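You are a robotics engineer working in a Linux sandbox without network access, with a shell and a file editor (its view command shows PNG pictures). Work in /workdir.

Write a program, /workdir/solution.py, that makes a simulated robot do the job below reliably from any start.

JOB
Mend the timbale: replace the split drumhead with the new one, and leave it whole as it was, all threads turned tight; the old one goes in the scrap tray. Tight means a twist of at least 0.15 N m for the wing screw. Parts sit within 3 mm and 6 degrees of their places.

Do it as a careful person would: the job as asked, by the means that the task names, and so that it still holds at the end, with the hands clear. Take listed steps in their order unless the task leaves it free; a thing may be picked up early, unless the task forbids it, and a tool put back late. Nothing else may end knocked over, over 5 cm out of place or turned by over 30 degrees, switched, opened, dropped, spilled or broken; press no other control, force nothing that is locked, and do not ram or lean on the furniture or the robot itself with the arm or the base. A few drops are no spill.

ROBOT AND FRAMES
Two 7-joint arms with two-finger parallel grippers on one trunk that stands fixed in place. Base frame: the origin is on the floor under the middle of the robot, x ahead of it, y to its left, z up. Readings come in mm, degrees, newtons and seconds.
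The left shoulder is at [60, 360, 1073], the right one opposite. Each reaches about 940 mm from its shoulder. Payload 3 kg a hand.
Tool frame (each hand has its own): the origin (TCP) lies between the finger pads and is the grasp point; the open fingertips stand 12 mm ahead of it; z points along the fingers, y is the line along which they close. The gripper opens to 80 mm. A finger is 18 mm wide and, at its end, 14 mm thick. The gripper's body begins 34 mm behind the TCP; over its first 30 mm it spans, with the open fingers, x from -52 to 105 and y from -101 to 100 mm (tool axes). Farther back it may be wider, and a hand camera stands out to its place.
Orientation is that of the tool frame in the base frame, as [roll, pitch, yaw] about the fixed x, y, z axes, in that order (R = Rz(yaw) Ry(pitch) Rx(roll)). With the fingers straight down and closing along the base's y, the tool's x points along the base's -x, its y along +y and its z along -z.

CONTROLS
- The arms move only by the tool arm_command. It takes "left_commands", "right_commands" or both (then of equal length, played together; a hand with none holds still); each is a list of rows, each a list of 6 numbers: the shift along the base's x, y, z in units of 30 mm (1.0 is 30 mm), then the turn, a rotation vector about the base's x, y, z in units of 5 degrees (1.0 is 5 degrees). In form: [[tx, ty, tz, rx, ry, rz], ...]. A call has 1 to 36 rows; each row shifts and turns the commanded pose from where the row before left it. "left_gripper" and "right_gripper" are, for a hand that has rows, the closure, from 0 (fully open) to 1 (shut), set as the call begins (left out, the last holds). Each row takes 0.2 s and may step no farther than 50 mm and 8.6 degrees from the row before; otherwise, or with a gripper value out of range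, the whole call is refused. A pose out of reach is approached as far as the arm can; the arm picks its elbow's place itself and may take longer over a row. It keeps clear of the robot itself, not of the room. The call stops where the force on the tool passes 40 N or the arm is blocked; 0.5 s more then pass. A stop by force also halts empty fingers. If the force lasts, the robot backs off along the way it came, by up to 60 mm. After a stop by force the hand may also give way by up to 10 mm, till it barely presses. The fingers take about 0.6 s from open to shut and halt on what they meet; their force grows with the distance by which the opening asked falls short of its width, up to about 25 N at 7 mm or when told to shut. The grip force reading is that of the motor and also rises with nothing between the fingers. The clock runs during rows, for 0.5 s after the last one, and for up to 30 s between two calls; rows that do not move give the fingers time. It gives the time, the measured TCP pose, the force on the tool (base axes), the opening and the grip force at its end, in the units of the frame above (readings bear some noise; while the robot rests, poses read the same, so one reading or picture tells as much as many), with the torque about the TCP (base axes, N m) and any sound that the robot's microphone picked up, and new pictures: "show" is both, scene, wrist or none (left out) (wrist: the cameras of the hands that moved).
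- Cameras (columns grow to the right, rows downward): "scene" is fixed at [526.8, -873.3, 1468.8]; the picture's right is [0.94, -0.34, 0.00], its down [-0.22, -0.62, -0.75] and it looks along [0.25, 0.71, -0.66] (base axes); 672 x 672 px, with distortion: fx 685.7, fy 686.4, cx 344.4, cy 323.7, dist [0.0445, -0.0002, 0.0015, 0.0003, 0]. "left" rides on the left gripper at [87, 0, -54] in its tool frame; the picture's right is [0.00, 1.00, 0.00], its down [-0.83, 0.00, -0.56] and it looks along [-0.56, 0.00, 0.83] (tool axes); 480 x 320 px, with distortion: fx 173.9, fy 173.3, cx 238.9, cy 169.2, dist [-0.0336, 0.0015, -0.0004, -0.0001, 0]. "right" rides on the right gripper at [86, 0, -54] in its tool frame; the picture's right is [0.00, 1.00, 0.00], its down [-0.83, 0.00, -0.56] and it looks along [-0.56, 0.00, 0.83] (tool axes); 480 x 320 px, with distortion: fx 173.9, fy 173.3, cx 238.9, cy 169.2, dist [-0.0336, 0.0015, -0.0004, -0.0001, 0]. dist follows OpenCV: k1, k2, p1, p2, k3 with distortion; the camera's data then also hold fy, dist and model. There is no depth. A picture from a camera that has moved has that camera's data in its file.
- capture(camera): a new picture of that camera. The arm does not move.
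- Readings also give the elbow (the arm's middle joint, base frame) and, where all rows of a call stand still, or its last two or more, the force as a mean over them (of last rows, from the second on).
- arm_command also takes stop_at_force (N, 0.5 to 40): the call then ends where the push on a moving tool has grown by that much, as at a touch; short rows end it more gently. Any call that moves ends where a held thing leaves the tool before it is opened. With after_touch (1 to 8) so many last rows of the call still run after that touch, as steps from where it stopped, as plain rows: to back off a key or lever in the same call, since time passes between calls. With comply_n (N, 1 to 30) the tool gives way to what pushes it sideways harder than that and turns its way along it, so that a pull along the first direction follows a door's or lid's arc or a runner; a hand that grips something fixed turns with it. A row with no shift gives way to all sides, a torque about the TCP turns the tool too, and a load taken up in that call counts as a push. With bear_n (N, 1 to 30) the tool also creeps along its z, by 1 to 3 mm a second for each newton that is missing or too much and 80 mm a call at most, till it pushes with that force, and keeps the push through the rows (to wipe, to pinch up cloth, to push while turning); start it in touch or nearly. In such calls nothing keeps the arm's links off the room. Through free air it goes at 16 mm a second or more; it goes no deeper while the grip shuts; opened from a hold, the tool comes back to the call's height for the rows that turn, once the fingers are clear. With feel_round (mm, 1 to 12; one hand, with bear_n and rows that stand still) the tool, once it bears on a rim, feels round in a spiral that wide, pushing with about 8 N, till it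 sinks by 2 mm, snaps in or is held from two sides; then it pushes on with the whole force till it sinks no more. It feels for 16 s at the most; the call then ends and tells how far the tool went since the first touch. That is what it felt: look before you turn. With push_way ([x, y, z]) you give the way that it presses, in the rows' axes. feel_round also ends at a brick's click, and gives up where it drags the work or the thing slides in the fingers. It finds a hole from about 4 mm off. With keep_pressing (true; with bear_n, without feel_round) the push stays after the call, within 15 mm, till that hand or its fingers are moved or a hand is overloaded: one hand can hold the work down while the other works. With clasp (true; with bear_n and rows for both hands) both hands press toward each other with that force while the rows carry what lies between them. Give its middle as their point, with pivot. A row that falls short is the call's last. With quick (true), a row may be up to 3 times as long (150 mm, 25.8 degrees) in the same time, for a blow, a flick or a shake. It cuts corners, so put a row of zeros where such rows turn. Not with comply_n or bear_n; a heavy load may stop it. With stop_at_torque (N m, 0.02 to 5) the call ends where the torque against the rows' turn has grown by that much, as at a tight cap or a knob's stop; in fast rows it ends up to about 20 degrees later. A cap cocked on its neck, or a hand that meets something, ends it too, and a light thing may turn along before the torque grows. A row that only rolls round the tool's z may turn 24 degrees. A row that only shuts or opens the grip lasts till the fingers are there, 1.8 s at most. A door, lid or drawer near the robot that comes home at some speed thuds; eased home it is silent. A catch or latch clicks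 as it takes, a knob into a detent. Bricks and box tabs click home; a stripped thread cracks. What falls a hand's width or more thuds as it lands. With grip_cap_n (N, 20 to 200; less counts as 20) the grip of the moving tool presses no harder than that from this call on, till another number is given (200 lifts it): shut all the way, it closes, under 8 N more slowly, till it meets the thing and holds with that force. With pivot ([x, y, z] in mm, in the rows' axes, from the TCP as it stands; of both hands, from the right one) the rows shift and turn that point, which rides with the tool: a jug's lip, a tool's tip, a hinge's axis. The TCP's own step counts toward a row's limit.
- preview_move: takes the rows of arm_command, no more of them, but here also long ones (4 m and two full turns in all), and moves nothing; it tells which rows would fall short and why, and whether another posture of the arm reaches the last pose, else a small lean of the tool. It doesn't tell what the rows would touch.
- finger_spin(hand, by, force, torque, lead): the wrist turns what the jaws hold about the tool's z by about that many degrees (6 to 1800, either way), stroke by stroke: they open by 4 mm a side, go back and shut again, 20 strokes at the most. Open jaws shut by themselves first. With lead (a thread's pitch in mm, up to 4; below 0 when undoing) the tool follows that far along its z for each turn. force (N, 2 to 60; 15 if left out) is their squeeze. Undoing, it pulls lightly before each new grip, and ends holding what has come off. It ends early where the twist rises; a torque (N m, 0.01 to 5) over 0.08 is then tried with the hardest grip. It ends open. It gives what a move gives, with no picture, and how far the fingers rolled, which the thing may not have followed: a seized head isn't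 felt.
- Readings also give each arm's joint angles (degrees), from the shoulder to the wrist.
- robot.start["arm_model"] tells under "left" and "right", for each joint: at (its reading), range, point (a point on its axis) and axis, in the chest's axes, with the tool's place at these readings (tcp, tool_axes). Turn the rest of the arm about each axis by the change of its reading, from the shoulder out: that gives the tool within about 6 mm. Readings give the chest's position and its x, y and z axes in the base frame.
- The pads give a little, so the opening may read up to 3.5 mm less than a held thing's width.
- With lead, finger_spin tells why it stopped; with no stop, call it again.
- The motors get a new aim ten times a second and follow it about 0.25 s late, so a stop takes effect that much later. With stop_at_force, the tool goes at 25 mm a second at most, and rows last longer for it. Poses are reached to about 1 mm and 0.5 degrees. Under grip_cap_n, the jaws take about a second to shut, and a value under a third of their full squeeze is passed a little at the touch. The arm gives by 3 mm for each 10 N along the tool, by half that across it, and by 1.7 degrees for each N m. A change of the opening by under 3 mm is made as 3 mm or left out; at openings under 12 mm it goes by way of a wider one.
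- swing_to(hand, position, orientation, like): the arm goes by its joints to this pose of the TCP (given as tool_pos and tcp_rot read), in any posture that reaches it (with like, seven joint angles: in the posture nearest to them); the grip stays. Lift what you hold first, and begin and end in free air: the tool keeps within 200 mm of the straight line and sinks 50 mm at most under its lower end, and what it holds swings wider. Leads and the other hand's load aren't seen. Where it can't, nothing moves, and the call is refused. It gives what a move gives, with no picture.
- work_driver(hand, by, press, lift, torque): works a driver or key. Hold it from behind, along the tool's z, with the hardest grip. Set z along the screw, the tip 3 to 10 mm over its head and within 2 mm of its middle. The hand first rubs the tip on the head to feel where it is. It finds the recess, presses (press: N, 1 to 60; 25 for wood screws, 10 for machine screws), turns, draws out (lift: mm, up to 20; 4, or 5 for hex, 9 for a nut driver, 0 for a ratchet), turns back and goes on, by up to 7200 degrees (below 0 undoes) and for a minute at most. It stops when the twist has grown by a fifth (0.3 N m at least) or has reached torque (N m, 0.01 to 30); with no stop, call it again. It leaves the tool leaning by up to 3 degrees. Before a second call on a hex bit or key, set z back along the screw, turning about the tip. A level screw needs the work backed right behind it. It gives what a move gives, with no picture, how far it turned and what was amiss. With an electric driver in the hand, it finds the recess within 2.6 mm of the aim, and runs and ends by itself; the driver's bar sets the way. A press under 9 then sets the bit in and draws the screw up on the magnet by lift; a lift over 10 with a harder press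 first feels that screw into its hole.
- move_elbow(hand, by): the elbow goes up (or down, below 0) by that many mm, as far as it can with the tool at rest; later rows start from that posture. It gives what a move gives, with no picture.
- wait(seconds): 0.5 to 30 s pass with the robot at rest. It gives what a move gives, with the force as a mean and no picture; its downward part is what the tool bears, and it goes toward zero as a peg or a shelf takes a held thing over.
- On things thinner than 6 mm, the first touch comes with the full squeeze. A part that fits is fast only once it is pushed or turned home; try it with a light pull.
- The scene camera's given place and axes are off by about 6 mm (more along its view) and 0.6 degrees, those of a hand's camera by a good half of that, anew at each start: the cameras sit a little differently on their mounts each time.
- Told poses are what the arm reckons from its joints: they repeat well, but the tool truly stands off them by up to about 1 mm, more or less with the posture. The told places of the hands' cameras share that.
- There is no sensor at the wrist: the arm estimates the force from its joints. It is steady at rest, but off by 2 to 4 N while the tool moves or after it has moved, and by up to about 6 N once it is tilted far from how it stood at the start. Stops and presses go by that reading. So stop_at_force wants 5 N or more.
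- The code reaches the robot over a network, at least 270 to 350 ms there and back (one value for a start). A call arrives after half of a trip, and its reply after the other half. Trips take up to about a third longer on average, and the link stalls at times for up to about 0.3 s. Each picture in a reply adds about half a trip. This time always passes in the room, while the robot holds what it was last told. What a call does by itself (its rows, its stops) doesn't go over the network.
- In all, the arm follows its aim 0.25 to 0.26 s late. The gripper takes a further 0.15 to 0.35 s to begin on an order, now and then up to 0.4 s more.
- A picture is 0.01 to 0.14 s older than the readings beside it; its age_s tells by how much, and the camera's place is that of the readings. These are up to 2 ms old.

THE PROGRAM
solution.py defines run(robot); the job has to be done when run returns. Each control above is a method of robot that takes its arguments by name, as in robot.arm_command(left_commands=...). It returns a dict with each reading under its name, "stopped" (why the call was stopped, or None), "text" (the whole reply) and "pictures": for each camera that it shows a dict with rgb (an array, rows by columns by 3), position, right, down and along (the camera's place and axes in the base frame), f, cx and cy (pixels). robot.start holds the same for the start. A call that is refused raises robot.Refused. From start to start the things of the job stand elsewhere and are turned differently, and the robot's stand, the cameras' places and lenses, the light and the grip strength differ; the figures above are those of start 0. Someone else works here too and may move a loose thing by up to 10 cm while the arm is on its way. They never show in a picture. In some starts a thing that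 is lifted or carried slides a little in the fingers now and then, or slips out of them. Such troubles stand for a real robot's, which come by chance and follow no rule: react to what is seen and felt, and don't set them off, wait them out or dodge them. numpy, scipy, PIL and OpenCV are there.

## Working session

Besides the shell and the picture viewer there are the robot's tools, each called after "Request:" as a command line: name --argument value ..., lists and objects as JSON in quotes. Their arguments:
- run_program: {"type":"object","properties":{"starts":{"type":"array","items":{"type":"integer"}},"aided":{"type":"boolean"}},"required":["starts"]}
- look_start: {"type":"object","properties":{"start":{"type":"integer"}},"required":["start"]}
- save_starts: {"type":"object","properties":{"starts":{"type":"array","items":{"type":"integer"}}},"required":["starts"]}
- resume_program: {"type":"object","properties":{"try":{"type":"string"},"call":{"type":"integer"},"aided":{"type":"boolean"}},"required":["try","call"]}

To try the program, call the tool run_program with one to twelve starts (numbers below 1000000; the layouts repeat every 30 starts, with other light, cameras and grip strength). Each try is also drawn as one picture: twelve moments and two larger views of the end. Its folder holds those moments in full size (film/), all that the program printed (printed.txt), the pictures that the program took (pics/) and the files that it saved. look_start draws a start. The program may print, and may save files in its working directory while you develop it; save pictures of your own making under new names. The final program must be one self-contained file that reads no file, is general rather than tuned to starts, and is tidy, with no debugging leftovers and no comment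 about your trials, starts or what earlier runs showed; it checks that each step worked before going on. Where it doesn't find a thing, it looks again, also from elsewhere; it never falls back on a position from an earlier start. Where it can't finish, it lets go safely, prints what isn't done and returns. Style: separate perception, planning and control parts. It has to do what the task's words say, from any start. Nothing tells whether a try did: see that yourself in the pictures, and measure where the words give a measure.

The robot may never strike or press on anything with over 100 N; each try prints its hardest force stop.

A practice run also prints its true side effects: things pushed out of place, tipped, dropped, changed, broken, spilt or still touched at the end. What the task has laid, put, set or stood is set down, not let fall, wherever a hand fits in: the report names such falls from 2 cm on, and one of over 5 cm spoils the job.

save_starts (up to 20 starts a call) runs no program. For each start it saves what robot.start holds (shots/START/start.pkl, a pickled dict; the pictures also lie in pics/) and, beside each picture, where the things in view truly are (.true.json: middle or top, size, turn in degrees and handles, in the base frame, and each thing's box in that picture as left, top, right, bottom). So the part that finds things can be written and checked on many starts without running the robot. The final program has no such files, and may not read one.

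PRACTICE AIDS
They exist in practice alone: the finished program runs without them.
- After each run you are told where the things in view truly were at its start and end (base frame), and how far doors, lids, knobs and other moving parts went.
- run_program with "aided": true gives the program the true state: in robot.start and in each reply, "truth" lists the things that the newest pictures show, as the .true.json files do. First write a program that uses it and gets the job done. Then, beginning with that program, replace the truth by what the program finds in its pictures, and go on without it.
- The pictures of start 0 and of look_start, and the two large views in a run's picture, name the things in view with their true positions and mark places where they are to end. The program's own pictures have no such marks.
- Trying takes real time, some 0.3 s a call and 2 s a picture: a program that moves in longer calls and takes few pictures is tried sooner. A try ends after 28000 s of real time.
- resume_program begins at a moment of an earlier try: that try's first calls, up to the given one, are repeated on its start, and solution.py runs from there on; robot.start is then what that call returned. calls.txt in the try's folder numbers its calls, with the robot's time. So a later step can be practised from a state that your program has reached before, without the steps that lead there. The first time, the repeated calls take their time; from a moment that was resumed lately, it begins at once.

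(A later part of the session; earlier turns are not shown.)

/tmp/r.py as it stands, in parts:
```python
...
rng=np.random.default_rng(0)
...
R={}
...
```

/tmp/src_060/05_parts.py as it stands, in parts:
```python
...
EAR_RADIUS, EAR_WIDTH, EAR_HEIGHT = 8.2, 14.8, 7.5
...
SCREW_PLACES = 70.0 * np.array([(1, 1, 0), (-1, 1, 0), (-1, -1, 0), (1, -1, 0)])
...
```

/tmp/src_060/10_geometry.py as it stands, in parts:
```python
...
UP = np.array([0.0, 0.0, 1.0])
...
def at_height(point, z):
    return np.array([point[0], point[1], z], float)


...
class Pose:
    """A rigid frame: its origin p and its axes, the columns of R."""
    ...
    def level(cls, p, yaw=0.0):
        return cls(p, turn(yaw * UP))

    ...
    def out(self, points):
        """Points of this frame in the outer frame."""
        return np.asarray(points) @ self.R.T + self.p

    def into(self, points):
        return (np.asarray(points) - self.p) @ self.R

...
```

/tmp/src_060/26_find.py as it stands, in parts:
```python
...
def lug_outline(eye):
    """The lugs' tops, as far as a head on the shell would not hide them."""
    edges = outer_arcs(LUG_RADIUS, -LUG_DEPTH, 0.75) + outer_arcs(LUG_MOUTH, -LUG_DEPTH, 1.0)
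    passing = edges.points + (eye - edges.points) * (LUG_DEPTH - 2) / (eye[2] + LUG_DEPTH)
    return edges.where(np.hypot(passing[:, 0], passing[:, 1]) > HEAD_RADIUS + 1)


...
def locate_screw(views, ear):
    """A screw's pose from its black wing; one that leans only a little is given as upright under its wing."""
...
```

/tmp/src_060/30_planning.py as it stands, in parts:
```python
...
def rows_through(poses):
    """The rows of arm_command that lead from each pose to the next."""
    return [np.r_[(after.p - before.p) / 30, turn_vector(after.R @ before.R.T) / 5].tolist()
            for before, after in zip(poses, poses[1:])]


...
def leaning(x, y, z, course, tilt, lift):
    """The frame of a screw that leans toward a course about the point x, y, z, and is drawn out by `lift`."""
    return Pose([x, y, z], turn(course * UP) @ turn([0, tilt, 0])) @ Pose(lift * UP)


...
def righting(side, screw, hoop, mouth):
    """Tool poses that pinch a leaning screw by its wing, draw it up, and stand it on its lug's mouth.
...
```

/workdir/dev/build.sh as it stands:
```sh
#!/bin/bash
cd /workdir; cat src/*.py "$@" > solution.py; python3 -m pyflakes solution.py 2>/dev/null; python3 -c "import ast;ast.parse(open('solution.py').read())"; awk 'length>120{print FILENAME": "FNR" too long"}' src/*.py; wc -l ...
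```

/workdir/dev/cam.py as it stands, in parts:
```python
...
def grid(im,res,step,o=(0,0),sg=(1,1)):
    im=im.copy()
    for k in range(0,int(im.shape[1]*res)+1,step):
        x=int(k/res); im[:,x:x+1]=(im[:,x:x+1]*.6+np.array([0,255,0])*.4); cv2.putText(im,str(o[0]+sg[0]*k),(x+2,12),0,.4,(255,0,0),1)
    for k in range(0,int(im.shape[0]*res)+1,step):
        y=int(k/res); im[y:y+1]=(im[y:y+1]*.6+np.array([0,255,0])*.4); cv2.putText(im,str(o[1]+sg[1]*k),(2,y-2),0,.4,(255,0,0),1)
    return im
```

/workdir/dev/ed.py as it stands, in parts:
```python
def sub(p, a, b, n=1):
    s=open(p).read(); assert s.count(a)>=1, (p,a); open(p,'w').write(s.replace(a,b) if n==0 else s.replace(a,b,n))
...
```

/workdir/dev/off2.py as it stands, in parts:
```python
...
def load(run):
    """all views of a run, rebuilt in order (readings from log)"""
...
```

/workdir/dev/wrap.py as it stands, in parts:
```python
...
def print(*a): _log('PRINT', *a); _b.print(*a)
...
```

View /tmp/card.png

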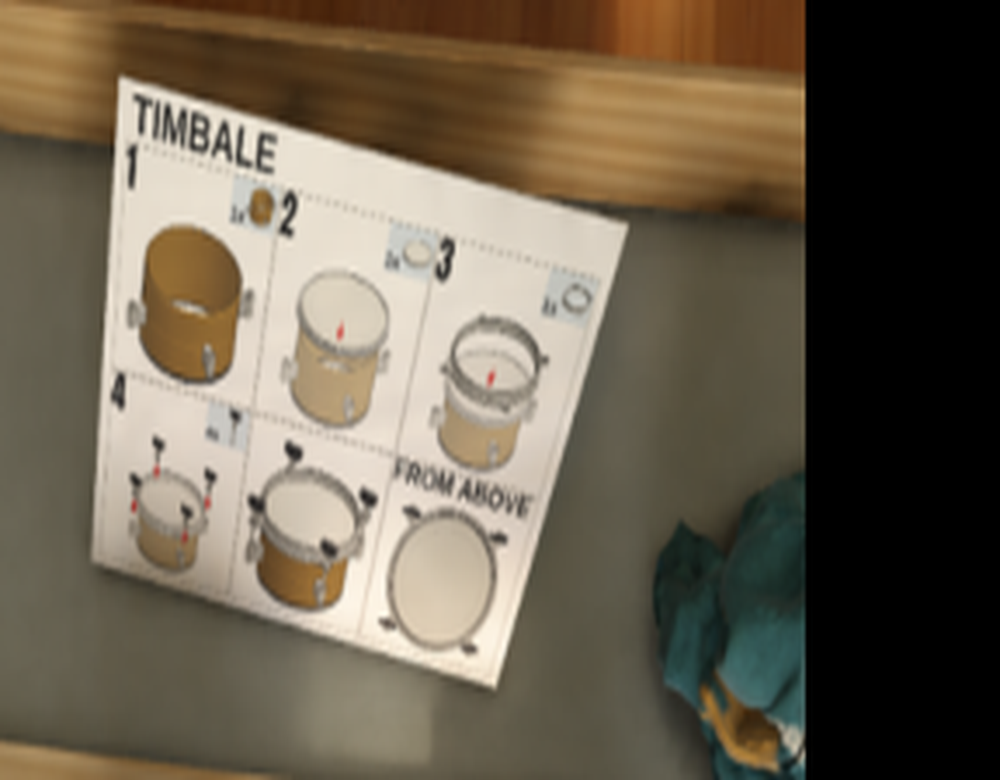

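```bash
cd /workdir; cat src/10_geometry.py src/20_view.py src/22_fit.py src/24_camera.py; cat dev/off2.py; cat dev/wrap.py
```

```text
# ======================================================================================== geometry

UP = np.array([0.0, 0.0, 1.0])


def turn(vector):
    """Rotation matrix of a rotation vector given in degrees."""
    return Rotation.from_rotvec(np.radians(vector)).as_matrix()


def turn_vector(matrix):
    return np.degrees(Rotation.from_matrix(matrix).as_rotvec())


def orthonormal(matrix):
    u, _, v = np.linalg.svd(np.array(matrix, float))
    return u @ v


def heading(angle):
    """Level unit vector at an angle from the x axis."""
    return np.array([math.cos(math.radians(angle)), math.sin(math.radians(angle)), 0.0])


def bearing(vector):
    return math.degrees(math.atan2(vector[1], vector[0]))


def wrap(angle, period=360.0, middle=0.0):
    """The angle's equivalent within half a period of the middle."""
    return (angle - middle + period / 2) % period - period / 2 + middle


def gap(a, b):
    """Level distance between two points."""
    return math.hypot(a[0] - b[0], a[1] - b[1])


def at_height(point, z):
    return np.array([point[0], point[1], z], float)


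def unit(vectors):
    return vectors / np.maximum(np.linalg.norm(vectors, axis=-1, keepdims=True), 1e-9)


class Pose:
    """A rigid frame: its origin p and its axes, the columns of R."""

    def __init__(self, p, R=np.eye(3)):
        self.p, self.R = np.array(p, float), np.array(R, float)

    @classmethod
    def level(cls, p, yaw=0.0):
        return cls(p, turn(yaw * UP))

    @classmethod
    def mean(cls, poses):
        return cls(np.mean([pose.p for pose in poses], 0), orthonormal(np.mean([pose.R for pose in poses], 0)))

    def __matmul__(self, other):
        return Pose(self.out(other.p), self.R @ other.R)

    def __add__(self, shift):
        return Pose(self.p + shift, self.R)

    def __sub__(self, shift):
        return Pose(self.p - shift, self.R)

    def inverse(self):
        return Pose(-self.p @ self.R, self.R.T)

    def out(self, points):
        """Points of this frame in the outer frame."""
        return np.asarray(points) @ self.R.T + self.p

    def into(self, points):
        return (np.asarray(points) - self.p) @ self.R

    def nudged(self, step):
        """Shifted by step[:3] and turned by step[3:], both along its own axes."""
        return self @ Pose(step[:3], turn(step[3:]))

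    @property
    def yaw(self):
        return bearing(self.R[:, 0])

    @property
    def tilt(self):
        return math.degrees(math.acos(min(1.0, abs(self.R[2, 2]))))


# ====================================================================================== perception

class View:
    """One picture of a hand camera, with the camera's pose and the pixels its own hand hides."""

    def __init__(self, picture, camera, tool, opening):
        self.camera, self.tool, self.opening = camera, tool, opening
        self.focal = np.array([picture["f"], picture.get("fy", picture["f"])], float)
        self.centre = np.array([picture["cx"], picture["cy"]], float)
        self.lens = np.array(picture.get("dist", np.zeros(5)), float)
        rgb = np.asarray(picture["rgb"], np.float32)[..., :3] / 255
        self.lab = cv2.GaussianBlur(cv2.cvtColor(rgb, cv2.COLOR_RGB2Lab), (0, 0), 0.6)
        self.clear = self._clear_pixels()

    def project(self, points):
        local = self.camera.into(points)
        depth = np.maximum(local[..., 2], 1e-3)
        x, y = np.clip(local[..., 0] / depth, -2.5, 2.5), np.clip(local[..., 1] / depth, -2.5, 2.5)
        k1, k2, p1, p2, k3 = self.lens
        r2 = x * x + y * y
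        radial = 1 + r2 * (k1 + r2 * (k2 + r2 * k3))
        u = x * radial + 2 * p1 * x * y + p2 * (r2 + 2 * x * x)
        v = y * radial + 2 * p2 * x * y + p1 * (r2 + 2 * y * y)
        return np.stack([u, v], -1) * self.focal + self.centre

    def top_view(self, level, middle, reach, step):
        """The picture redrawn on a level plane: the plane's points, their colours, and which of them show."""
        offsets = np.stack(np.meshgrid(span(reach[0], step), span(reach[1], step), [0.0], indexing="ij"), -1)
        points = at_height(middle, level) + offsets[:, :, 0]
        pixels = self.project(points)
        return points, self.sample(pixels), self.shows(pixels)

    def darkness(self, points):
        """How black each point looks (0 to 1); a hidden point counts as half."""
        pixels = self.project(points)
        bright = np.percentile(self.lab[..., 0], 75)
        return np.where(self.shows(pixels), np.clip(3.0 - 5.0 * self.sample(pixels)[..., 0] / bright, 0, 1), 0.5)

    def sample(self, pixels):
        """Lab colours at these pixels."""
        return self._look_up(self.lab, pixels, cv2.INTER_CUBIC, cv2.BORDER_REPLICATE)

    def shows(self, pixels):
        return self._look_up(self.clear, pixels, cv2.INTER_NEAREST, cv2.BORDER_CONSTANT)[..., 0] > 0

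    @staticmethod
    def _look_up(image, pixels, interpolation, border):
        grid = np.asarray(pixels, np.float32)
        flat = grid.reshape(-1, grid.shape[-2], 2)
        return cv2.remap(image, flat, None, interpolation, borderMode=border).reshape(*grid.shape[:-1], -1)

    def _clear_pixels(self):
        clear = np.zeros(self.lab.shape[:2], np.uint8)
        clear[2:int(0.9 * len(clear)), 2:-2] = 1
        for side in (-1, 1):
            corners = [(x, side * (self.opening / 2 + y), z) for x in (-11, 11) for y, z in FINGER_SECTION]
            cv2.fillConvexPoly(clear, cv2.convexHull(self.project(self.tool.out(corners)).astype(np.int32)), 0)
        return clear


class Edges:
    """Points on a part's edges, in its own frame, with the edges' directions.

    Where `dark` is set, the edge runs anticlockwise, as the camera sees it, round the darker side.
    """

    def __init__(self, points, directions, dark):
        self.points, self.directions = np.reshape(points, (-1, 3)), np.reshape(directions, (-1, 3))
        self.dark = np.broadcast_to(dark, len(self.points))

    def __add__(self, other):
        return Edges(np.vstack([self.points, other.points]), np.vstack([self.directions, other.directions]),
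                     np.r_[self.dark, other.dark])

    def where(self, keep):
        return Edges(self.points[keep], self.directions[keep], self.dark[keep])

    @classmethod
    def line(cls, start, end, spacing, dark=False):
        run = np.subtract(end, start, dtype=float)
        count = max(1, int(np.linalg.norm(run) / spacing))
        return cls(start + np.outer((np.arange(count) + 0.5) / count, run), np.tile(run, (count, 1)), dark)

    @classmethod
    def loop(cls, corners, spacing, dark=False):
        runs = np.roll(corners, -1, 0) - corners
        lengths = np.linalg.norm(runs, axis=1)
        ends = np.cumsum(lengths)
        marks = np.arange(spacing / 2, ends[-1], spacing)
        side = np.searchsorted(ends, marks)
        share = 1 - (ends[side] - marks) / lengths[side]
        return cls(corners[side] + share[:, None] * runs[side], runs[side], dark)

    @classmethod
    def silhouette(cls, corners, eye, spacing, dark=False):
        """The outline of the corners' convex hull as seen from the eye."""
        ahead = unit(corners.mean(0) - eye)
        across = unit(np.cross(ahead, np.eye(3)[np.argmin(np.abs(ahead))]))
        rays = corners - eye
        flat = rays @ np.c_[across, np.cross(across, ahead)] / np.maximum(rays @ ahead, 1e-3)[:, None]
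        return cls.loop(corners[cv2.convexHull(flat.astype(np.float32), returnPoints=False)[:, 0]], spacing, dark)


def circle(radius, z, count=72):
    """Corners of a level circle, anticlockwise from above."""
    angles = np.arange(count) * 2 * np.pi / count
    return np.c_[radius * np.cos(angles), radius * np.sin(angles), np.full(count, z)]


def edge_normals(view, points, directions, pose):
    """The edge points' pixels, and the unit normals there, pointing away from the darker side."""
    pixels = view.project(pose.out(points))
    along = unit(view.project(pose.out(points + 0.1 * unit(directions))) - pixels)
    return pixels, along[..., ::-1] * [-1, 1]


def contrast_of(step, dark):
    """The strength of steps in Lab colour; across a dark edge only a rise in lightness counts."""
    return np.where(dark, 0.4 * np.maximum(step[..., 0], 0), np.linalg.norm(step * [1.0, 1.5, 1.5], axis=-1))


def distinctness(contrast):
    return contrast ** 2 / (contrast ** 2 + 5.0 ** 2)


def match_edges(view, edges, pose, reach, masked):
    """Look for each model edge in the picture, about `reach` pixels to either side of where it should be.

    Returns the points in view, their normals in the picture, how far along these the edge lies,
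    and how distinct it is (0 to 1).
    """
    pixels, normals = edge_normals(view, edges.points, edges.directions, pose)
    if masked:
        keep = view.shows(pixels)
        edges, pixels, normals = edges.where(keep), pixels[keep], normals[keep]
    if not len(pixels):
        return edges.points, normals, np.zeros(0), np.zeros(0)
    steps = span(2.5 * reach + 2, 0.5)
    probes = pixels[:, None] + steps[:, None] * normals[:, None]
    along = normals[:, None, ::-1] * [1, -1]
    profile = sum(view.sample(probes + side * along) for side in (-0.8, 0.0, 0.8)) / 3
    contrast = contrast_of(profile[:, 2:] - profile[:, :-2], edges.dark[:, None])
    before, middle, after = contrast[:, :-2], contrast[:, 1:-1], contrast[:, 2:]
    place = steps[2:-2] + 0.25 * (before - after) / np.minimum(before - 2 * middle + after, -1e-6)
    distinct = np.where((middle >= before) & (middle > after), distinctness(middle), 0)
    best = np.arange(len(pixels)), np.argmax(distinct * np.exp(-0.5 * (steps[2:-2] / reach) ** 2), axis=1)
    return edges.points, normals, np.where(distinct[best] > 0, place[best], 0), distinct[best]


def fit_outline(views, outline, guess, spread, reach=3.0, masked=True):
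    """Move a part from a guessed pose until its outline lies on the edges in the pictures.

    outline(eye) gives the Edges seen from a point of the part's frame. spread says how far the guess may be
    off along and about the part's axes. Returns the pose and the share of the outline that was found.
    """
    spread = np.maximum(spread, 1e-3)
    step, support = np.zeros(6), 0.0
    for width in np.r_[np.repeat(np.geomspace(reach, 1.0, 4), 3), 1.0, 1.0]:
        pose = guess.nudged(step)
        nudged = [guess.nudged(step + 0.01 * axis) for axis in np.eye(6)]
        normal_matrix, pull, found = np.diag(spread ** -2.0), -step / spread ** 2, []
        for view in views:
            edges = outline(pose.into(view.camera.p))
            points, normals, offset, distinct = match_edges(view, edges, pose, width, masked)
            pixels = view.project(pose.out(points))
            slopes = np.array([np.sum((view.project(n.out(points)) - pixels) * normals, 1) / 0.01 for n in nudged])
            weight = distinct / (1 + (offset / (0.7 * width)) ** 2) ** 2 / width
            normal_matrix = normal_matrix + (slopes * weight) @ slopes.T
            pull = pull + (slopes * weight) @ offset
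            found.append(distinct * np.exp(-0.5 * offset ** 2))
        step = step + np.linalg.solve(normal_matrix, pull)
        found = np.concatenate(found)
        support = found.sum() / max(len(found), 12)
    return guess.nudged(step), support


def support_of(fit):
    return fit[1]


def span(reach, step):
    return np.arange(-(reach // step), reach // step + 1) * step


def trial_points(points, xs, ys, zs, yaws):
    """Every combination of these shifts and turns as a step for Pose.nudged, and the points moved by each."""
    steps = np.array(list(itertools.product(xs, ys, zs, [0], [0], yaws)), float)
    return steps, np.einsum("kij,nj->kni", turn(steps[:, 3:]), points) + steps[:, None, :3]


def search_outline(views, outline, guess, xs, ys, zs=(0,), yaws=(0,)):
    """The best of these shifts and turns of a guessed pose, as a start for fit_outline."""
    score = 0.0
    for view in views:
        edges = outline(guess.into(view.camera.p))
        steps, points = trial_points(edges.points, xs, ys, zs, yaws)
        directions = trial_points(edges.directions, [0], [0], [0], yaws)[1]
        directions = np.tile(directions, (len(steps) // len(yaws), 1, 1))
        pixels, normals = edge_normals(view, points, directions, guess)
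        contrast = contrast_of(view.sample(pixels + normals) - view.sample(pixels - normals), edges.dark)
        score = score + np.where(view.shows(pixels), distinctness(contrast / 3), 0.2).sum(1)
    return guess.nudged(steps[np.argmax(score)])


def pad_edges(opening):
    """The edges of the two black finger pads that stand out clearly, in the tool's frame."""
    lines = []
    for side in (-1, 1):
        corners = (PAD_OUTLINE + [0, opening / 2, 0]) * [1, side, 1]
        for start, end in zip(corners, corners[1:]):
            start, end = (start, end)[::-side]
            lines.append(Edges.line(start + 0.15 * (end - start), end + 0.15 * (start - end), 1.0, dark=True))
    return sum(lines[1:], lines[0])


def camera_mount(view):
    """The camera's true pose on its hand, from where the finger pads show; None if they are not clear."""
    eye = view.tool.into(view.camera.p)
    edges = pad_edges(view.opening)
    edges.points = edges.points - eye
    told = view.tool @ Pose(eye)
    normals = edge_normals(view, edges.points, edges.directions, told)[1]
    steps, points = trial_points(edges.points, span(12, 1), span(8, 1), span(12, 1), [0])
    pixels = view.project(told.out(points))
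    outside, inside = view.sample(pixels + 1.5 * normals)[..., 0], view.sample(pixels - 1.5 * normals)[..., 0]
    score = np.clip(outside - inside, -5, 20) - 0.3 * np.maximum(inside - 25, 0)
    guess = told.nudged(steps[np.argmax(score.mean(1))])
    pose, support = fit_outline([view], lambda _: edges, guess, [3, 3, 3, 0.1, 0.1, 0.1], reach=2, masked=False)
    return Pose(eye) @ pose.inverse() @ view.camera if support > 0.35 else None


class HandCamera:
    """Turns a hand camera's pictures into views, and learns from the first few how it sits on its mount."""

    def __init__(self):
        self.told_mounts, self.seen_mounts = [], []

    def view(self, picture, tool, opening):
        told = Pose(picture["position"], orthonormal(np.transpose([picture[k] for k in ("right", "down", "along")])))
        self.told_mounts.append(tool.inverse() @ told)
        tool = told @ Pose.mean(self.told_mounts).inverse()
        if len(self.seen_mounts) < 5 and opening > 75:
            mount = camera_mount(View(picture, told, tool, opening))
            if mount is not None:
                self.seen_mounts.append(mount)
        if not self.seen_mounts:
            return View(picture, told, tool, opening)
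        middle = np.median([mount.p for mount in self.seen_mounts], 0)
        return View(picture, tool @ Pose(middle, Pose.mean(self.told_mounts).R), tool, opening)

exec(open('/workdir/dev/off.py').read())
import re
def load(run):
    """all views of a run, rebuilt in order (readings from log)"""
    D=f'/workdir/runs/{run}'; C={h:HandCamera() for h in ('left','right')}; out={}
    def dec(p): return dict(p, rgb=cv2.imdecode(p['rgb'],1) if p['rgb'].ndim<3 else p['rgb'])
    d=rd(D+'/v000.pkl'); last={}
    for h in C:
        last[h]=(tool_of(d,h),d[h+'_opening']); h in d['pictures'] and C[h].view(dec(d['pictures'][h]),*last[h])
    for l in open(D+'/log.txt'):
        m=re.match(r'\s*(\d+)\s+([\d.]+) [.!] \S+ ([lr]) (\[.*?\]) (\[.*?\]) o (\S+)',l)
        if m:
            h={'l':'left','r':'right'}[m[3]]; last[h]=(Pose(eval(m[4]),Rotation.from_euler('xyz',eval(m[5]),degrees=True).as_matrix()),float(m[6]))
        m=re.match(r'\s*(\d+)\s+([\d.]+) \. pic (\d+) (\w+) (\S+)',l)
        if m:
            d=rd(D+f'/v{int(m[3]):03d}.pkl'); h=m[4]; p=dec(d['pictures'][h]); v=C[h].view(p,*last[h]); v.rgb=p['rgb']; v.d=d; v.h=h; v.call=int(m[1]); v.where=m[5]; out[int(m[3])]=v
    return out
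def surveys(V,word='reach_wing'):
    K=[k for k in V if word in V[k].where and 'measure' not in V[k].where]; return [[V[k] for k in K[i:i+3]] for i in range(0,len(K)-2,3)]
def true_screw(v,p): return min(truth(v,'wing screw'),key=lambda t:gap(t['centre'],p))


# ---------------- dev wrapper
import pickle as _pk, builtins as _b, time as _t, traceback as _tb, inspect as _ins, zlib as _z
_LOG = open('log.txt', 'w'); _S = dict(truth=[], t=0, n=0, calls=0, last=None)
np.set_printoptions(precision=1, suppress=True, linewidth=250)
def _log(*a): _b.print(f"{_S['calls']:4d} {_S['t']:7.1f}", *a, file=_LOG, flush=True)
def print(*a): _log('PRINT', *a); _b.print(*a)
def _where(): return '>'.join(f.function for f in _ins.stack(0)[::-1] if f.function not in ('insist', '<listcomp>', '<module>', 'run', '_run', '_where', 'call', '_play', '_go', 'wrapped', '<lambda>') and f.filename == _ins.stack(0)[0].filename)
class _Robot:
    def __init__(s, r): s._r = r; s.start = r.start; s.Refused = r.Refused
    def __getattr__(s, k):
        def call(**a):
            try: rep = getattr(s._r, k)(**a)
            except s._r.Refused as e: _log('REFUSED', k, e); raise
            _S['calls'] += 1; _S['t'] = rep.get('time', _S['t'])
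            if rep.get('pictures') and 'truth' in rep: _S['truth'] = [t for t in rep['truth'] if 'centre' in t and 'foot_top_z' in t]
            h = a.get('hand') or a.get('camera') or ('left' if 'left_commands' in a else 'right' if 'right_commands' in a else _S['last']); _S['last'] = h
            if k == 'swing_to': _S[h] = np.array(a['position'])
            if k == 'arm_command' and h in _S: _S[h] = _S[h] + 30 * np.sum(a[h + '_commands'], 0)[:3]
            if k == 'capture':
                _S['n'] += 1; d = {x: v for x, v in rep.items() if x not in ('text',)}; d['where'] = _where()
                d['pictures'] = {c: dict(p, rgb=cv2.imencode('.png', np.asarray(p['rgb']))[1]) for c, p in rep['pictures'].items()}
                _pk.dump(d, open(f"v{_S['n']:03d}.pkl", 'wb')); _log('.', 'pic', _S['n'], h, d['where'])
            elif h in ('left', 'right'):
                snd = [l for l in rep.get('text', '').split('\n') if 'sound' in l.lower() or 'heard' in l.lower() or 'microphone' in l.lower()]
                _log('!' if rep.get('stopped') or snd else '.', _where(), h[0], rep[h + '_tool_pos'], rep[h + '_tcp_rot'], 'o', rep[h + '_opening'], 'F', rep[h + '_wrist_force'], 'Tz', rep[h + '_torque'][2], 'q', np.round(rep[h + '_joint angles']).astype(int), (rep.get('stopped') or '')[:90], *snd, 'DR', _S.get(h, 0) - np.array(rep[h + '_tool_pos']))
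            return rep
        return call
_NAMES = dict(hoop=['drum hoop'], head=['split drumhead', 'new drumhead'], screw=['wing screw'], shell=['timbale shell'], tray=['scrap tray'], rack=[])
def _truth(kind, pose):
    T = [t for t in _S['truth'] if t['name'] in _NAMES[kind]]
    if not T or pose is None: return ''
    t = min(T, key=lambda t: gap(t['centre'], pose.p)); c = np.array(t['centre'], float)
    c[2] = dict(hoop=c[2] - 10.7, head=c[2] - 5.35, screw=c[2], shell=t['foot_top_z'][1], tray=t['foot_top_z'][1])[kind]
    per = 180 if kind == 'screw' else 90
    return f"err {pose.p - c} dyaw {0 if kind == 'head' else wrap(pose.yaw - t['yaw'], per):.1f} | true {c} tilt {t['tilt']} top {t['foot_top_z'][1]}"
def _patch(name):
    f = globals()[name]
    def wrapped(*a, **k):
        _S['depth'] = _S.get('depth', 0) + 1; t0 = _t.process_time()
        try: r = f(*a, **k)
        finally: _S['depth'] -= 1
        if not _S['depth']: _log('SEE', name, None if r is None else f'{r.p} yaw {r.yaw:.1f} tilt {r.tilt:.1f}', _truth(name.split('_')[1], r), f'cpu {_t.process_time() - t0:.1f}')
        return r
    globals()[name] = wrapped
for _n in [n for n in list(globals()) if n.split('_')[0] in ('locate', 'find') and n.split('_')[-1] in _NAMES]: _patch(_n)
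def _method(cls, name):
    f = getattr(cls, name)
    def wrapped(self, *a, **k):
        r = f(self, *a, **k); _log('RES', name, r); return r
    setattr(cls, name, wrapped)
_method(Hand, 'twist'); _method(WingTurner, 'tighten')
def _trouble(self, *a): Exception.__init__(self, *a); _log('TROUBLE', *a, _where())
Trouble.__init__ = _trouble
_run = run
def run(robot):
    r = _Robot(robot)
    _pk.dump({k: v for k, v in robot.start.items() if k != 'pictures'} | {'pictures': {c: dict(p, rgb=cv2.imencode('.png', np.asarray(p['rgb']))[1]) for c, p in (robot.start.get('pictures') or {}).items()}}, open('v000.pkl', 'wb'))
    try: _run(r)
    except Exception: _log(_tb.format_exc()); _b.print('CRASH', _tb.format_exc()[-400:])
    if 'truth' in robot.start:
        for h in ('left', 'right'):
            r.capture(camera=h)
            for t in _S['truth']: _log('END', h, t['name'], t['centre'], t['foot_top_z'], 'yaw', t['yaw'], 'tilt', t['tilt'])
```

```bash
cd /workdir; dev/build.sh; head -12 dev/off.py; cat > /tmp/fuzz.py <<'E'
exec(open('/workdir/dev/off2.py').read())
import random, time, traceback, sys, collections, warnings
warnings.simplefilter('error')
random.seed(int(sys.argv[2])); rng=np.random.default_rng(int(sys.argv[2]))
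V=load(sys.argv[1]); K=list(V); t0=time.time(); n=collections.Counter(); bad=collections.Counter()
import copy
while time.time()-t0<480:
    i=random.randrange(len(K)-3); vs=[V[k] for k in K[i:i+random.choice([1,2,3])]]
    if random.random()<0.2:
        vs=[copy.copy(v) for v in vs]
        for v in vs: v.lab=v.lab*np.float32(random.choice([0.02,0.3]))
    g=Pose.level([rng.uniform(500,950),rng.uniform(-500,500),rng.uniform(745,860)],rng.uniform(-180,180))
    if random.random()<0.5: g=Pose.level(at_height(vs[0].tool.p+rng.normal(0,40,3),g.p[2]),g.yaw)
    name=random.choice('locate_head locate_hoop locate_shell locate_screw locate_tray locate_rack find_hoop find_head find_shell'.split())
    f=globals()[name]
    try:
        if name=='locate_screw': r=f(vs,g.p)
        elif name=='find_hoop': r=f(vs[:1],820.)
        elif name=='find_head': r=f(vs,749.,random.random()<.5)
        elif name=='find_shell': r=f(vs,749.)
        else: r=f(vs,g)
        n[name]+=1
    except Exception:
        bad[name]+=1
        if bad[name]<2: print(name,traceback.format_exc()[-700:])
print(n,bad)
E
(OMP_NUM_THREADS=1 python3 /tmp/fuzz.py 060_start159 1 > /tmp/f1.txt 2>&1 &) ; OMP_NUM_THREADS=1 python3 /tmp/fuzz.py 060_start149 2 2>&1 | tail -40; sleep 10; tail -40 /tmp/f1.txt
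```

```text
1513 solution.py
import pickle, glob, sys, os, time
import numpy as np
from PIL import Image
src = ''.join(open(f).read() for f in sorted(glob.glob('/workdir/src/*.py')))
exec(compile(src, 'src', 'exec'), globals())
def rd(f): return pickle.load(open(f, 'rb'))
def tool_of(d, h): return Pose(d[h+'_tool_pos'], Rotation.from_euler('xyz', d[h+'_tcp_rot'], degrees=True).as_matrix())
def mkview(f, cams=None, h=None):
    d = rd(f); h = h or list(d['pictures'])[0]
    v = (cams[h] if cams else HandCamera()).view(d['pictures'][h], tool_of(d, h), d[h+'_opening']); v.rgb = d['pictures'][h]['rgb']; v.d = d; v.h = h
    return v
def cams_for(run):
Traceback (most recent call last):
  File "<string>", line 6, in rd
ResourceWarning: unclosed file <_io.BufferedReader name='/workdir/runs/060_start149/v159.pkl'>
Exception ignored in: <_io.FileIO name='/workdir/runs/060_start149/v160.pkl' mode='rb' closefd=True>
Traceback (most recent call last):
  File "<string>", line 6, in rd
ResourceWarning: unclosed file <_io.BufferedReader name='/workdir/runs/060_start149/v160.pkl'>
Exception ignored in: <_io.FileIO name='/workdir/runs/060_start149/v161.pkl' mode='rb' closefd=True>
Traceback (most recent call last):
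  File "<string>", line 6, in rd
ResourceWarning: unclosed file <_io.BufferedReader name='/workdir/runs/060_start149/v161.pkl'>
Exception ignored in: <_io.FileIO name='/workdir/runs/060_start149/v162.pkl' mode='rb' closefd=True>
Traceback (most recent call last):
  File "<string>", line 6, in rd
ResourceWarning: unclosed file <_io.BufferedReader name='/workdir/runs/060_start149/v162.pkl'>
Exception ignored in: <_io.FileIO name='/workdir/runs/060_start149/v163.pkl' mode='rb' closefd=True>
Traceback (most recent call last):
  File "<string>", line 6, in rd
ResourceWarning: unclosed file <_io.BufferedReader name='/workdir/runs/060_start149/v163.pkl'>
Exception ignored in: <_io.FileIO name='/workdir/runs/060_start149/v164.pkl' mode='rb' closefd=True>
Traceback (most recent call last):
  File "<string>", line 6, in rd
ResourceWarning: unclosed file <_io.BufferedReader name='/workdir/runs/060_start149/v164.pkl'>
Exception ignored in: <_io.FileIO name='/workdir/runs/060_start149/log.txt' mode='rb' closefd=True>
Traceback (most recent call last):
  File "<string>", line 10, in load
ResourceWarning: unclosed file <_io.TextIOWrapper name='/workdir/runs/060_start149/log.txt' mode='r' encoding='UTF-8'>
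locate_shell Traceback (most recent call last):
  File "/tmp/fuzz.py", line 21, in <module>
    else: r=f(vs,g)
            ~^^^^^^
  File "src", line 554, in locate_shell
  File "src", line 554, in <genexpr>
  File "src", line 546, in fit_lugs
  File "src", line 354, in search_outline
  File "src", line 195, in sample
  File "src", line 203, in _look_up
ValueError: cannot reshape array of size 0 into shape (0,2)

Counter({'locate_screw': 30, 'find_head': 27, 'locate_head': 26, 'find_shell': 24, 'find_hoop': 23, 'locate_rack': 23, 'locate_hoop': 23, 'locate_shell': 22, 'locate_tray': 20}) Counter({'locate_shell': 1})
Traceback (most recent call last):
  File "<string>", line 6, in rd
ResourceWarning: unclosed file <_io.BufferedReader name='/workdir/runs/060_start159/v149.pkl'>
Exception ignored in: <_io.FileIO name='/workdir/runs/060_start159/v150.pkl' mode='rb' closefd=True>
Traceback (most recent call last):
  File "<string>", line 6, in rd
ResourceWarning: unclosed file <_io.BufferedReader name='/workdir/runs/060_start159/v150.pkl'>
Exception ignored in: <_io.FileIO name='/workdir/runs/060_start159/v151.pkl' mode='rb' closefd=True>
Traceback (most recent call last):
  File "<string>", line 6, in rd
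ResourceWarning: unclosed file <_io.BufferedReader name='/workdir/runs/060_start159/v151.pkl'>
Exception ignored in: <_io.FileIO name='/workdir/runs/060_start159/v152.pkl' mode='rb' closefd=True>
Traceback (most recent call last):
  File "<string>", line 6, in rd
ResourceWarning: unclosed file <_io.BufferedReader name='/workdir/runs/060_start159/v152.pkl'>
Exception ignored in: <_io.FileIO name='/workdir/runs/060_start159/v153.pkl' mode='rb' closefd=True>
Traceback (most recent call last):
  File "<string>", line 6, in rd
ResourceWarning: unclosed file <_io.BufferedReader name='/workdir/runs/060_start159/v153.pkl'>
Exception ignored in: <_io.FileIO name='/workdir/runs/060_start159/v154.pkl' mode='rb' closefd=True>
Traceback (most recent call last):
  File "<string>", line 6, in rd
ResourceWarning: unclosed file <_io.BufferedReader name='/workdir/runs/060_start159/v154.pkl'>
Exception ignored in: <_io.FileIO name='/workdir/runs/060_start159/log.txt' mode='rb' closefd=True>
Traceback (most recent call last):
  File "<string>", line 10, in load
ResourceWarning: unclosed file <_io.TextIOWrapper name='/workdir/runs/060_start159/log.txt' mode='r' encoding='UTF-8'>
locate_shell Traceback (most recent call last):
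  File "/tmp/fuzz.py", line 21, in <module>
    else: r=f(vs,g)
            ~^^^^^^
  File "src", line 554, in locate_shell
  File "src", line 554, in <genexpr>
  File "src", line 546, in fit_lugs
  File "src", line 354, in search_outline
  File "src", line 195, in sample
  File "src", line 203, in _look_up
ValueError: cannot reshape array of size 0 into shape (0,2)

Counter({'locate_tray': 28, 'find_shell': 27, 'locate_hoop': 25, 'find_hoop': 23, 'find_head': 20, 'locate_head': 20, 'locate_shell': 20, 'locate_screw': 19, 'locate_rack': 17}) Counter({'locate_shell': 1})
```

```bash
cd /workdir; python3 - <<'E'
exec(open('dev/ed.py').read())
sub('src/20_view.py','''        grid = np.asarray(pixels, np.float32)
        flat =''','''        grid = np.asarray(pixels, np.float32)
        if not grid.size:
            return np.zeros((*grid.shape[:-1], 3))
        flat =''')
sub('src/22_fit.py','''    if not len(pixels):
        return edges.points, normals, np.zeros(0), np.zeros(0)
''','')
E
dev/build.sh; cat > /tmp/fuzz2.py <<'E'
exec(open('/workdir/dev/off2.py').read())
import time, traceback, collections
rng=np.random.default_rng(1)
V=load('060_start159'); K=list(V)
# shell right under the camera, and far out of the picture
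for k in K[20:160:25]:
    v=V[k]
    for g in (Pose(at_height(v.camera.p,839)), Pose([2000,0,839]), Pose(at_height(v.camera.p,v.camera.p[2]-20))):
        e=lug_outline(g.into(v.camera.p))
        print(k,len(e.points),[f([v],g) is None for f in (locate_shell,locate_head,locate_hoop)], locate_screw([v],g.p) is None)
bad=0
for i in range(150):
    y0=rng.uniform(-230,380); hoop=Pose.level([rng.uniform(610,810),y0,rng.choice([777,832])],rng.uniform(-45,45)); side=rng.choice([1,-1])
    ear=hoop.out(SCREW_PLACES[rng.integers(4)]+EAR_HEIGHT*UP)
    s=leaning(*ear,rng.uniform(-180,180),rng.uniform(1,60),0)
    try:
        p=righting(side,s,hoop,ear-43*UP); R=np.array(rows_through(p))
        assert np.linalg.norm(R[:,:3],axis=1).max()<50/30 and np.linalg.norm(R[:,3:],axis=1).max()<8.6/5, np.abs(R).max(0)
    except Exception:
        bad+=1
        if bad<3: print(traceback.format_exc()[-500:])
print('bad',bad)
E
timeout 560 python3 /tmp/fuzz2.py 2>&1 | tail -40
```

```text
1513 solution.py
21 29 [False, False, False] True
21 144 [True, True, True] True
21 0 [True, True, True] True
46 30 [False, True, True] True
46 144 [True, True, True] True
46 0 [True, True, True] True
71 30 [False, False, False] False
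71 144 [True, True, True] True
71 0 [True, True, True] True
96 30 [False, False, True] False
96 144 [True, True, True] True
96 0 [True, True, True] True
121 0 [True, True, False] True
121 144 [True, True, True] True
121 0 [True, True, True] True
146 0 [False, True, True] True
146 144 [True, True, True] True
146 0 [False, True, False] True
bad 0
```

```bash
cd /workdir; dev/build.sh; python3 -m pycodestyle --max-line-length=120 solution.py 2>&1 | head; grep -nE "open\(|pickle|truth|debug|TODO|trial|start [0-9]" solution.py; sed -n 55,68p solution.py; python3 - <<'E'
import ast,re
s=open('/workdir/solution.py').read(); t=ast.parse(s)
names=set()
for n in ast.walk(t):
    if isinstance(n,(ast.FunctionDef,ast.ClassDef)): names.add(n.name)
for n in t.body:
    if isinstance(n,ast.Assign):
        for x in ast.walk(n.targets[0]):
            if isinstance(x,ast.Name): names.add(x.id)
print([n for n in names if len(re.findall(r'\b'+n+r'\b',s))<2])
E
timeout 500 python3 dev/mock.py | tail -2; rm -rf /tmp/src_061; cp -r src /tmp/src_061; md5sum solution.py; grep -c "dev wrapper" solution.py
```

```text
1513 solution.py
python3.13: No module named pycodestyle
339:def trial_points(points, xs, ys, zs, yaws):
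350:        steps, points = trial_points(edges.points, xs, ys, zs, yaws)
351:        directions = trial_points(edges.directions, [0], [0], [0], yaws)[1]
377:    steps, points = trial_points(edges.points, span(12, 1), span(8, 1), span(12, 1), [0])
ROUND_ANGLE = 450.0                                         # how far a screw is tightened before the next one
GRIP_OVER_HOOP = 38.6                                       # round a wing, the fingertips just clear the hoop
HELD_DEPTH = 3.5                                            # a pinched head's edge behind the fingertips
CARRY_TILT = -8.0                                           # its weight then draws it into the pinch
PRISED_OPEN = 0.45                                          # a hoop that tips in the pinch opens it by more
FARTHEST_MOVE = 108.0                                       # how far a thing is looked for round its last place
TIGHT_TWIST = 0.22                                          # N m, with a margin over the 0.15 asked for

# ======================================================================================== geometry

UP = np.array([0.0, 0.0, 1.0])


def turn(vector):
['__sub__', '__matmul__']
The timbale is mended.
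599 1352.6000000001084
5fd74e900862ee087f1bd28528341fd0  solution.py
0
```

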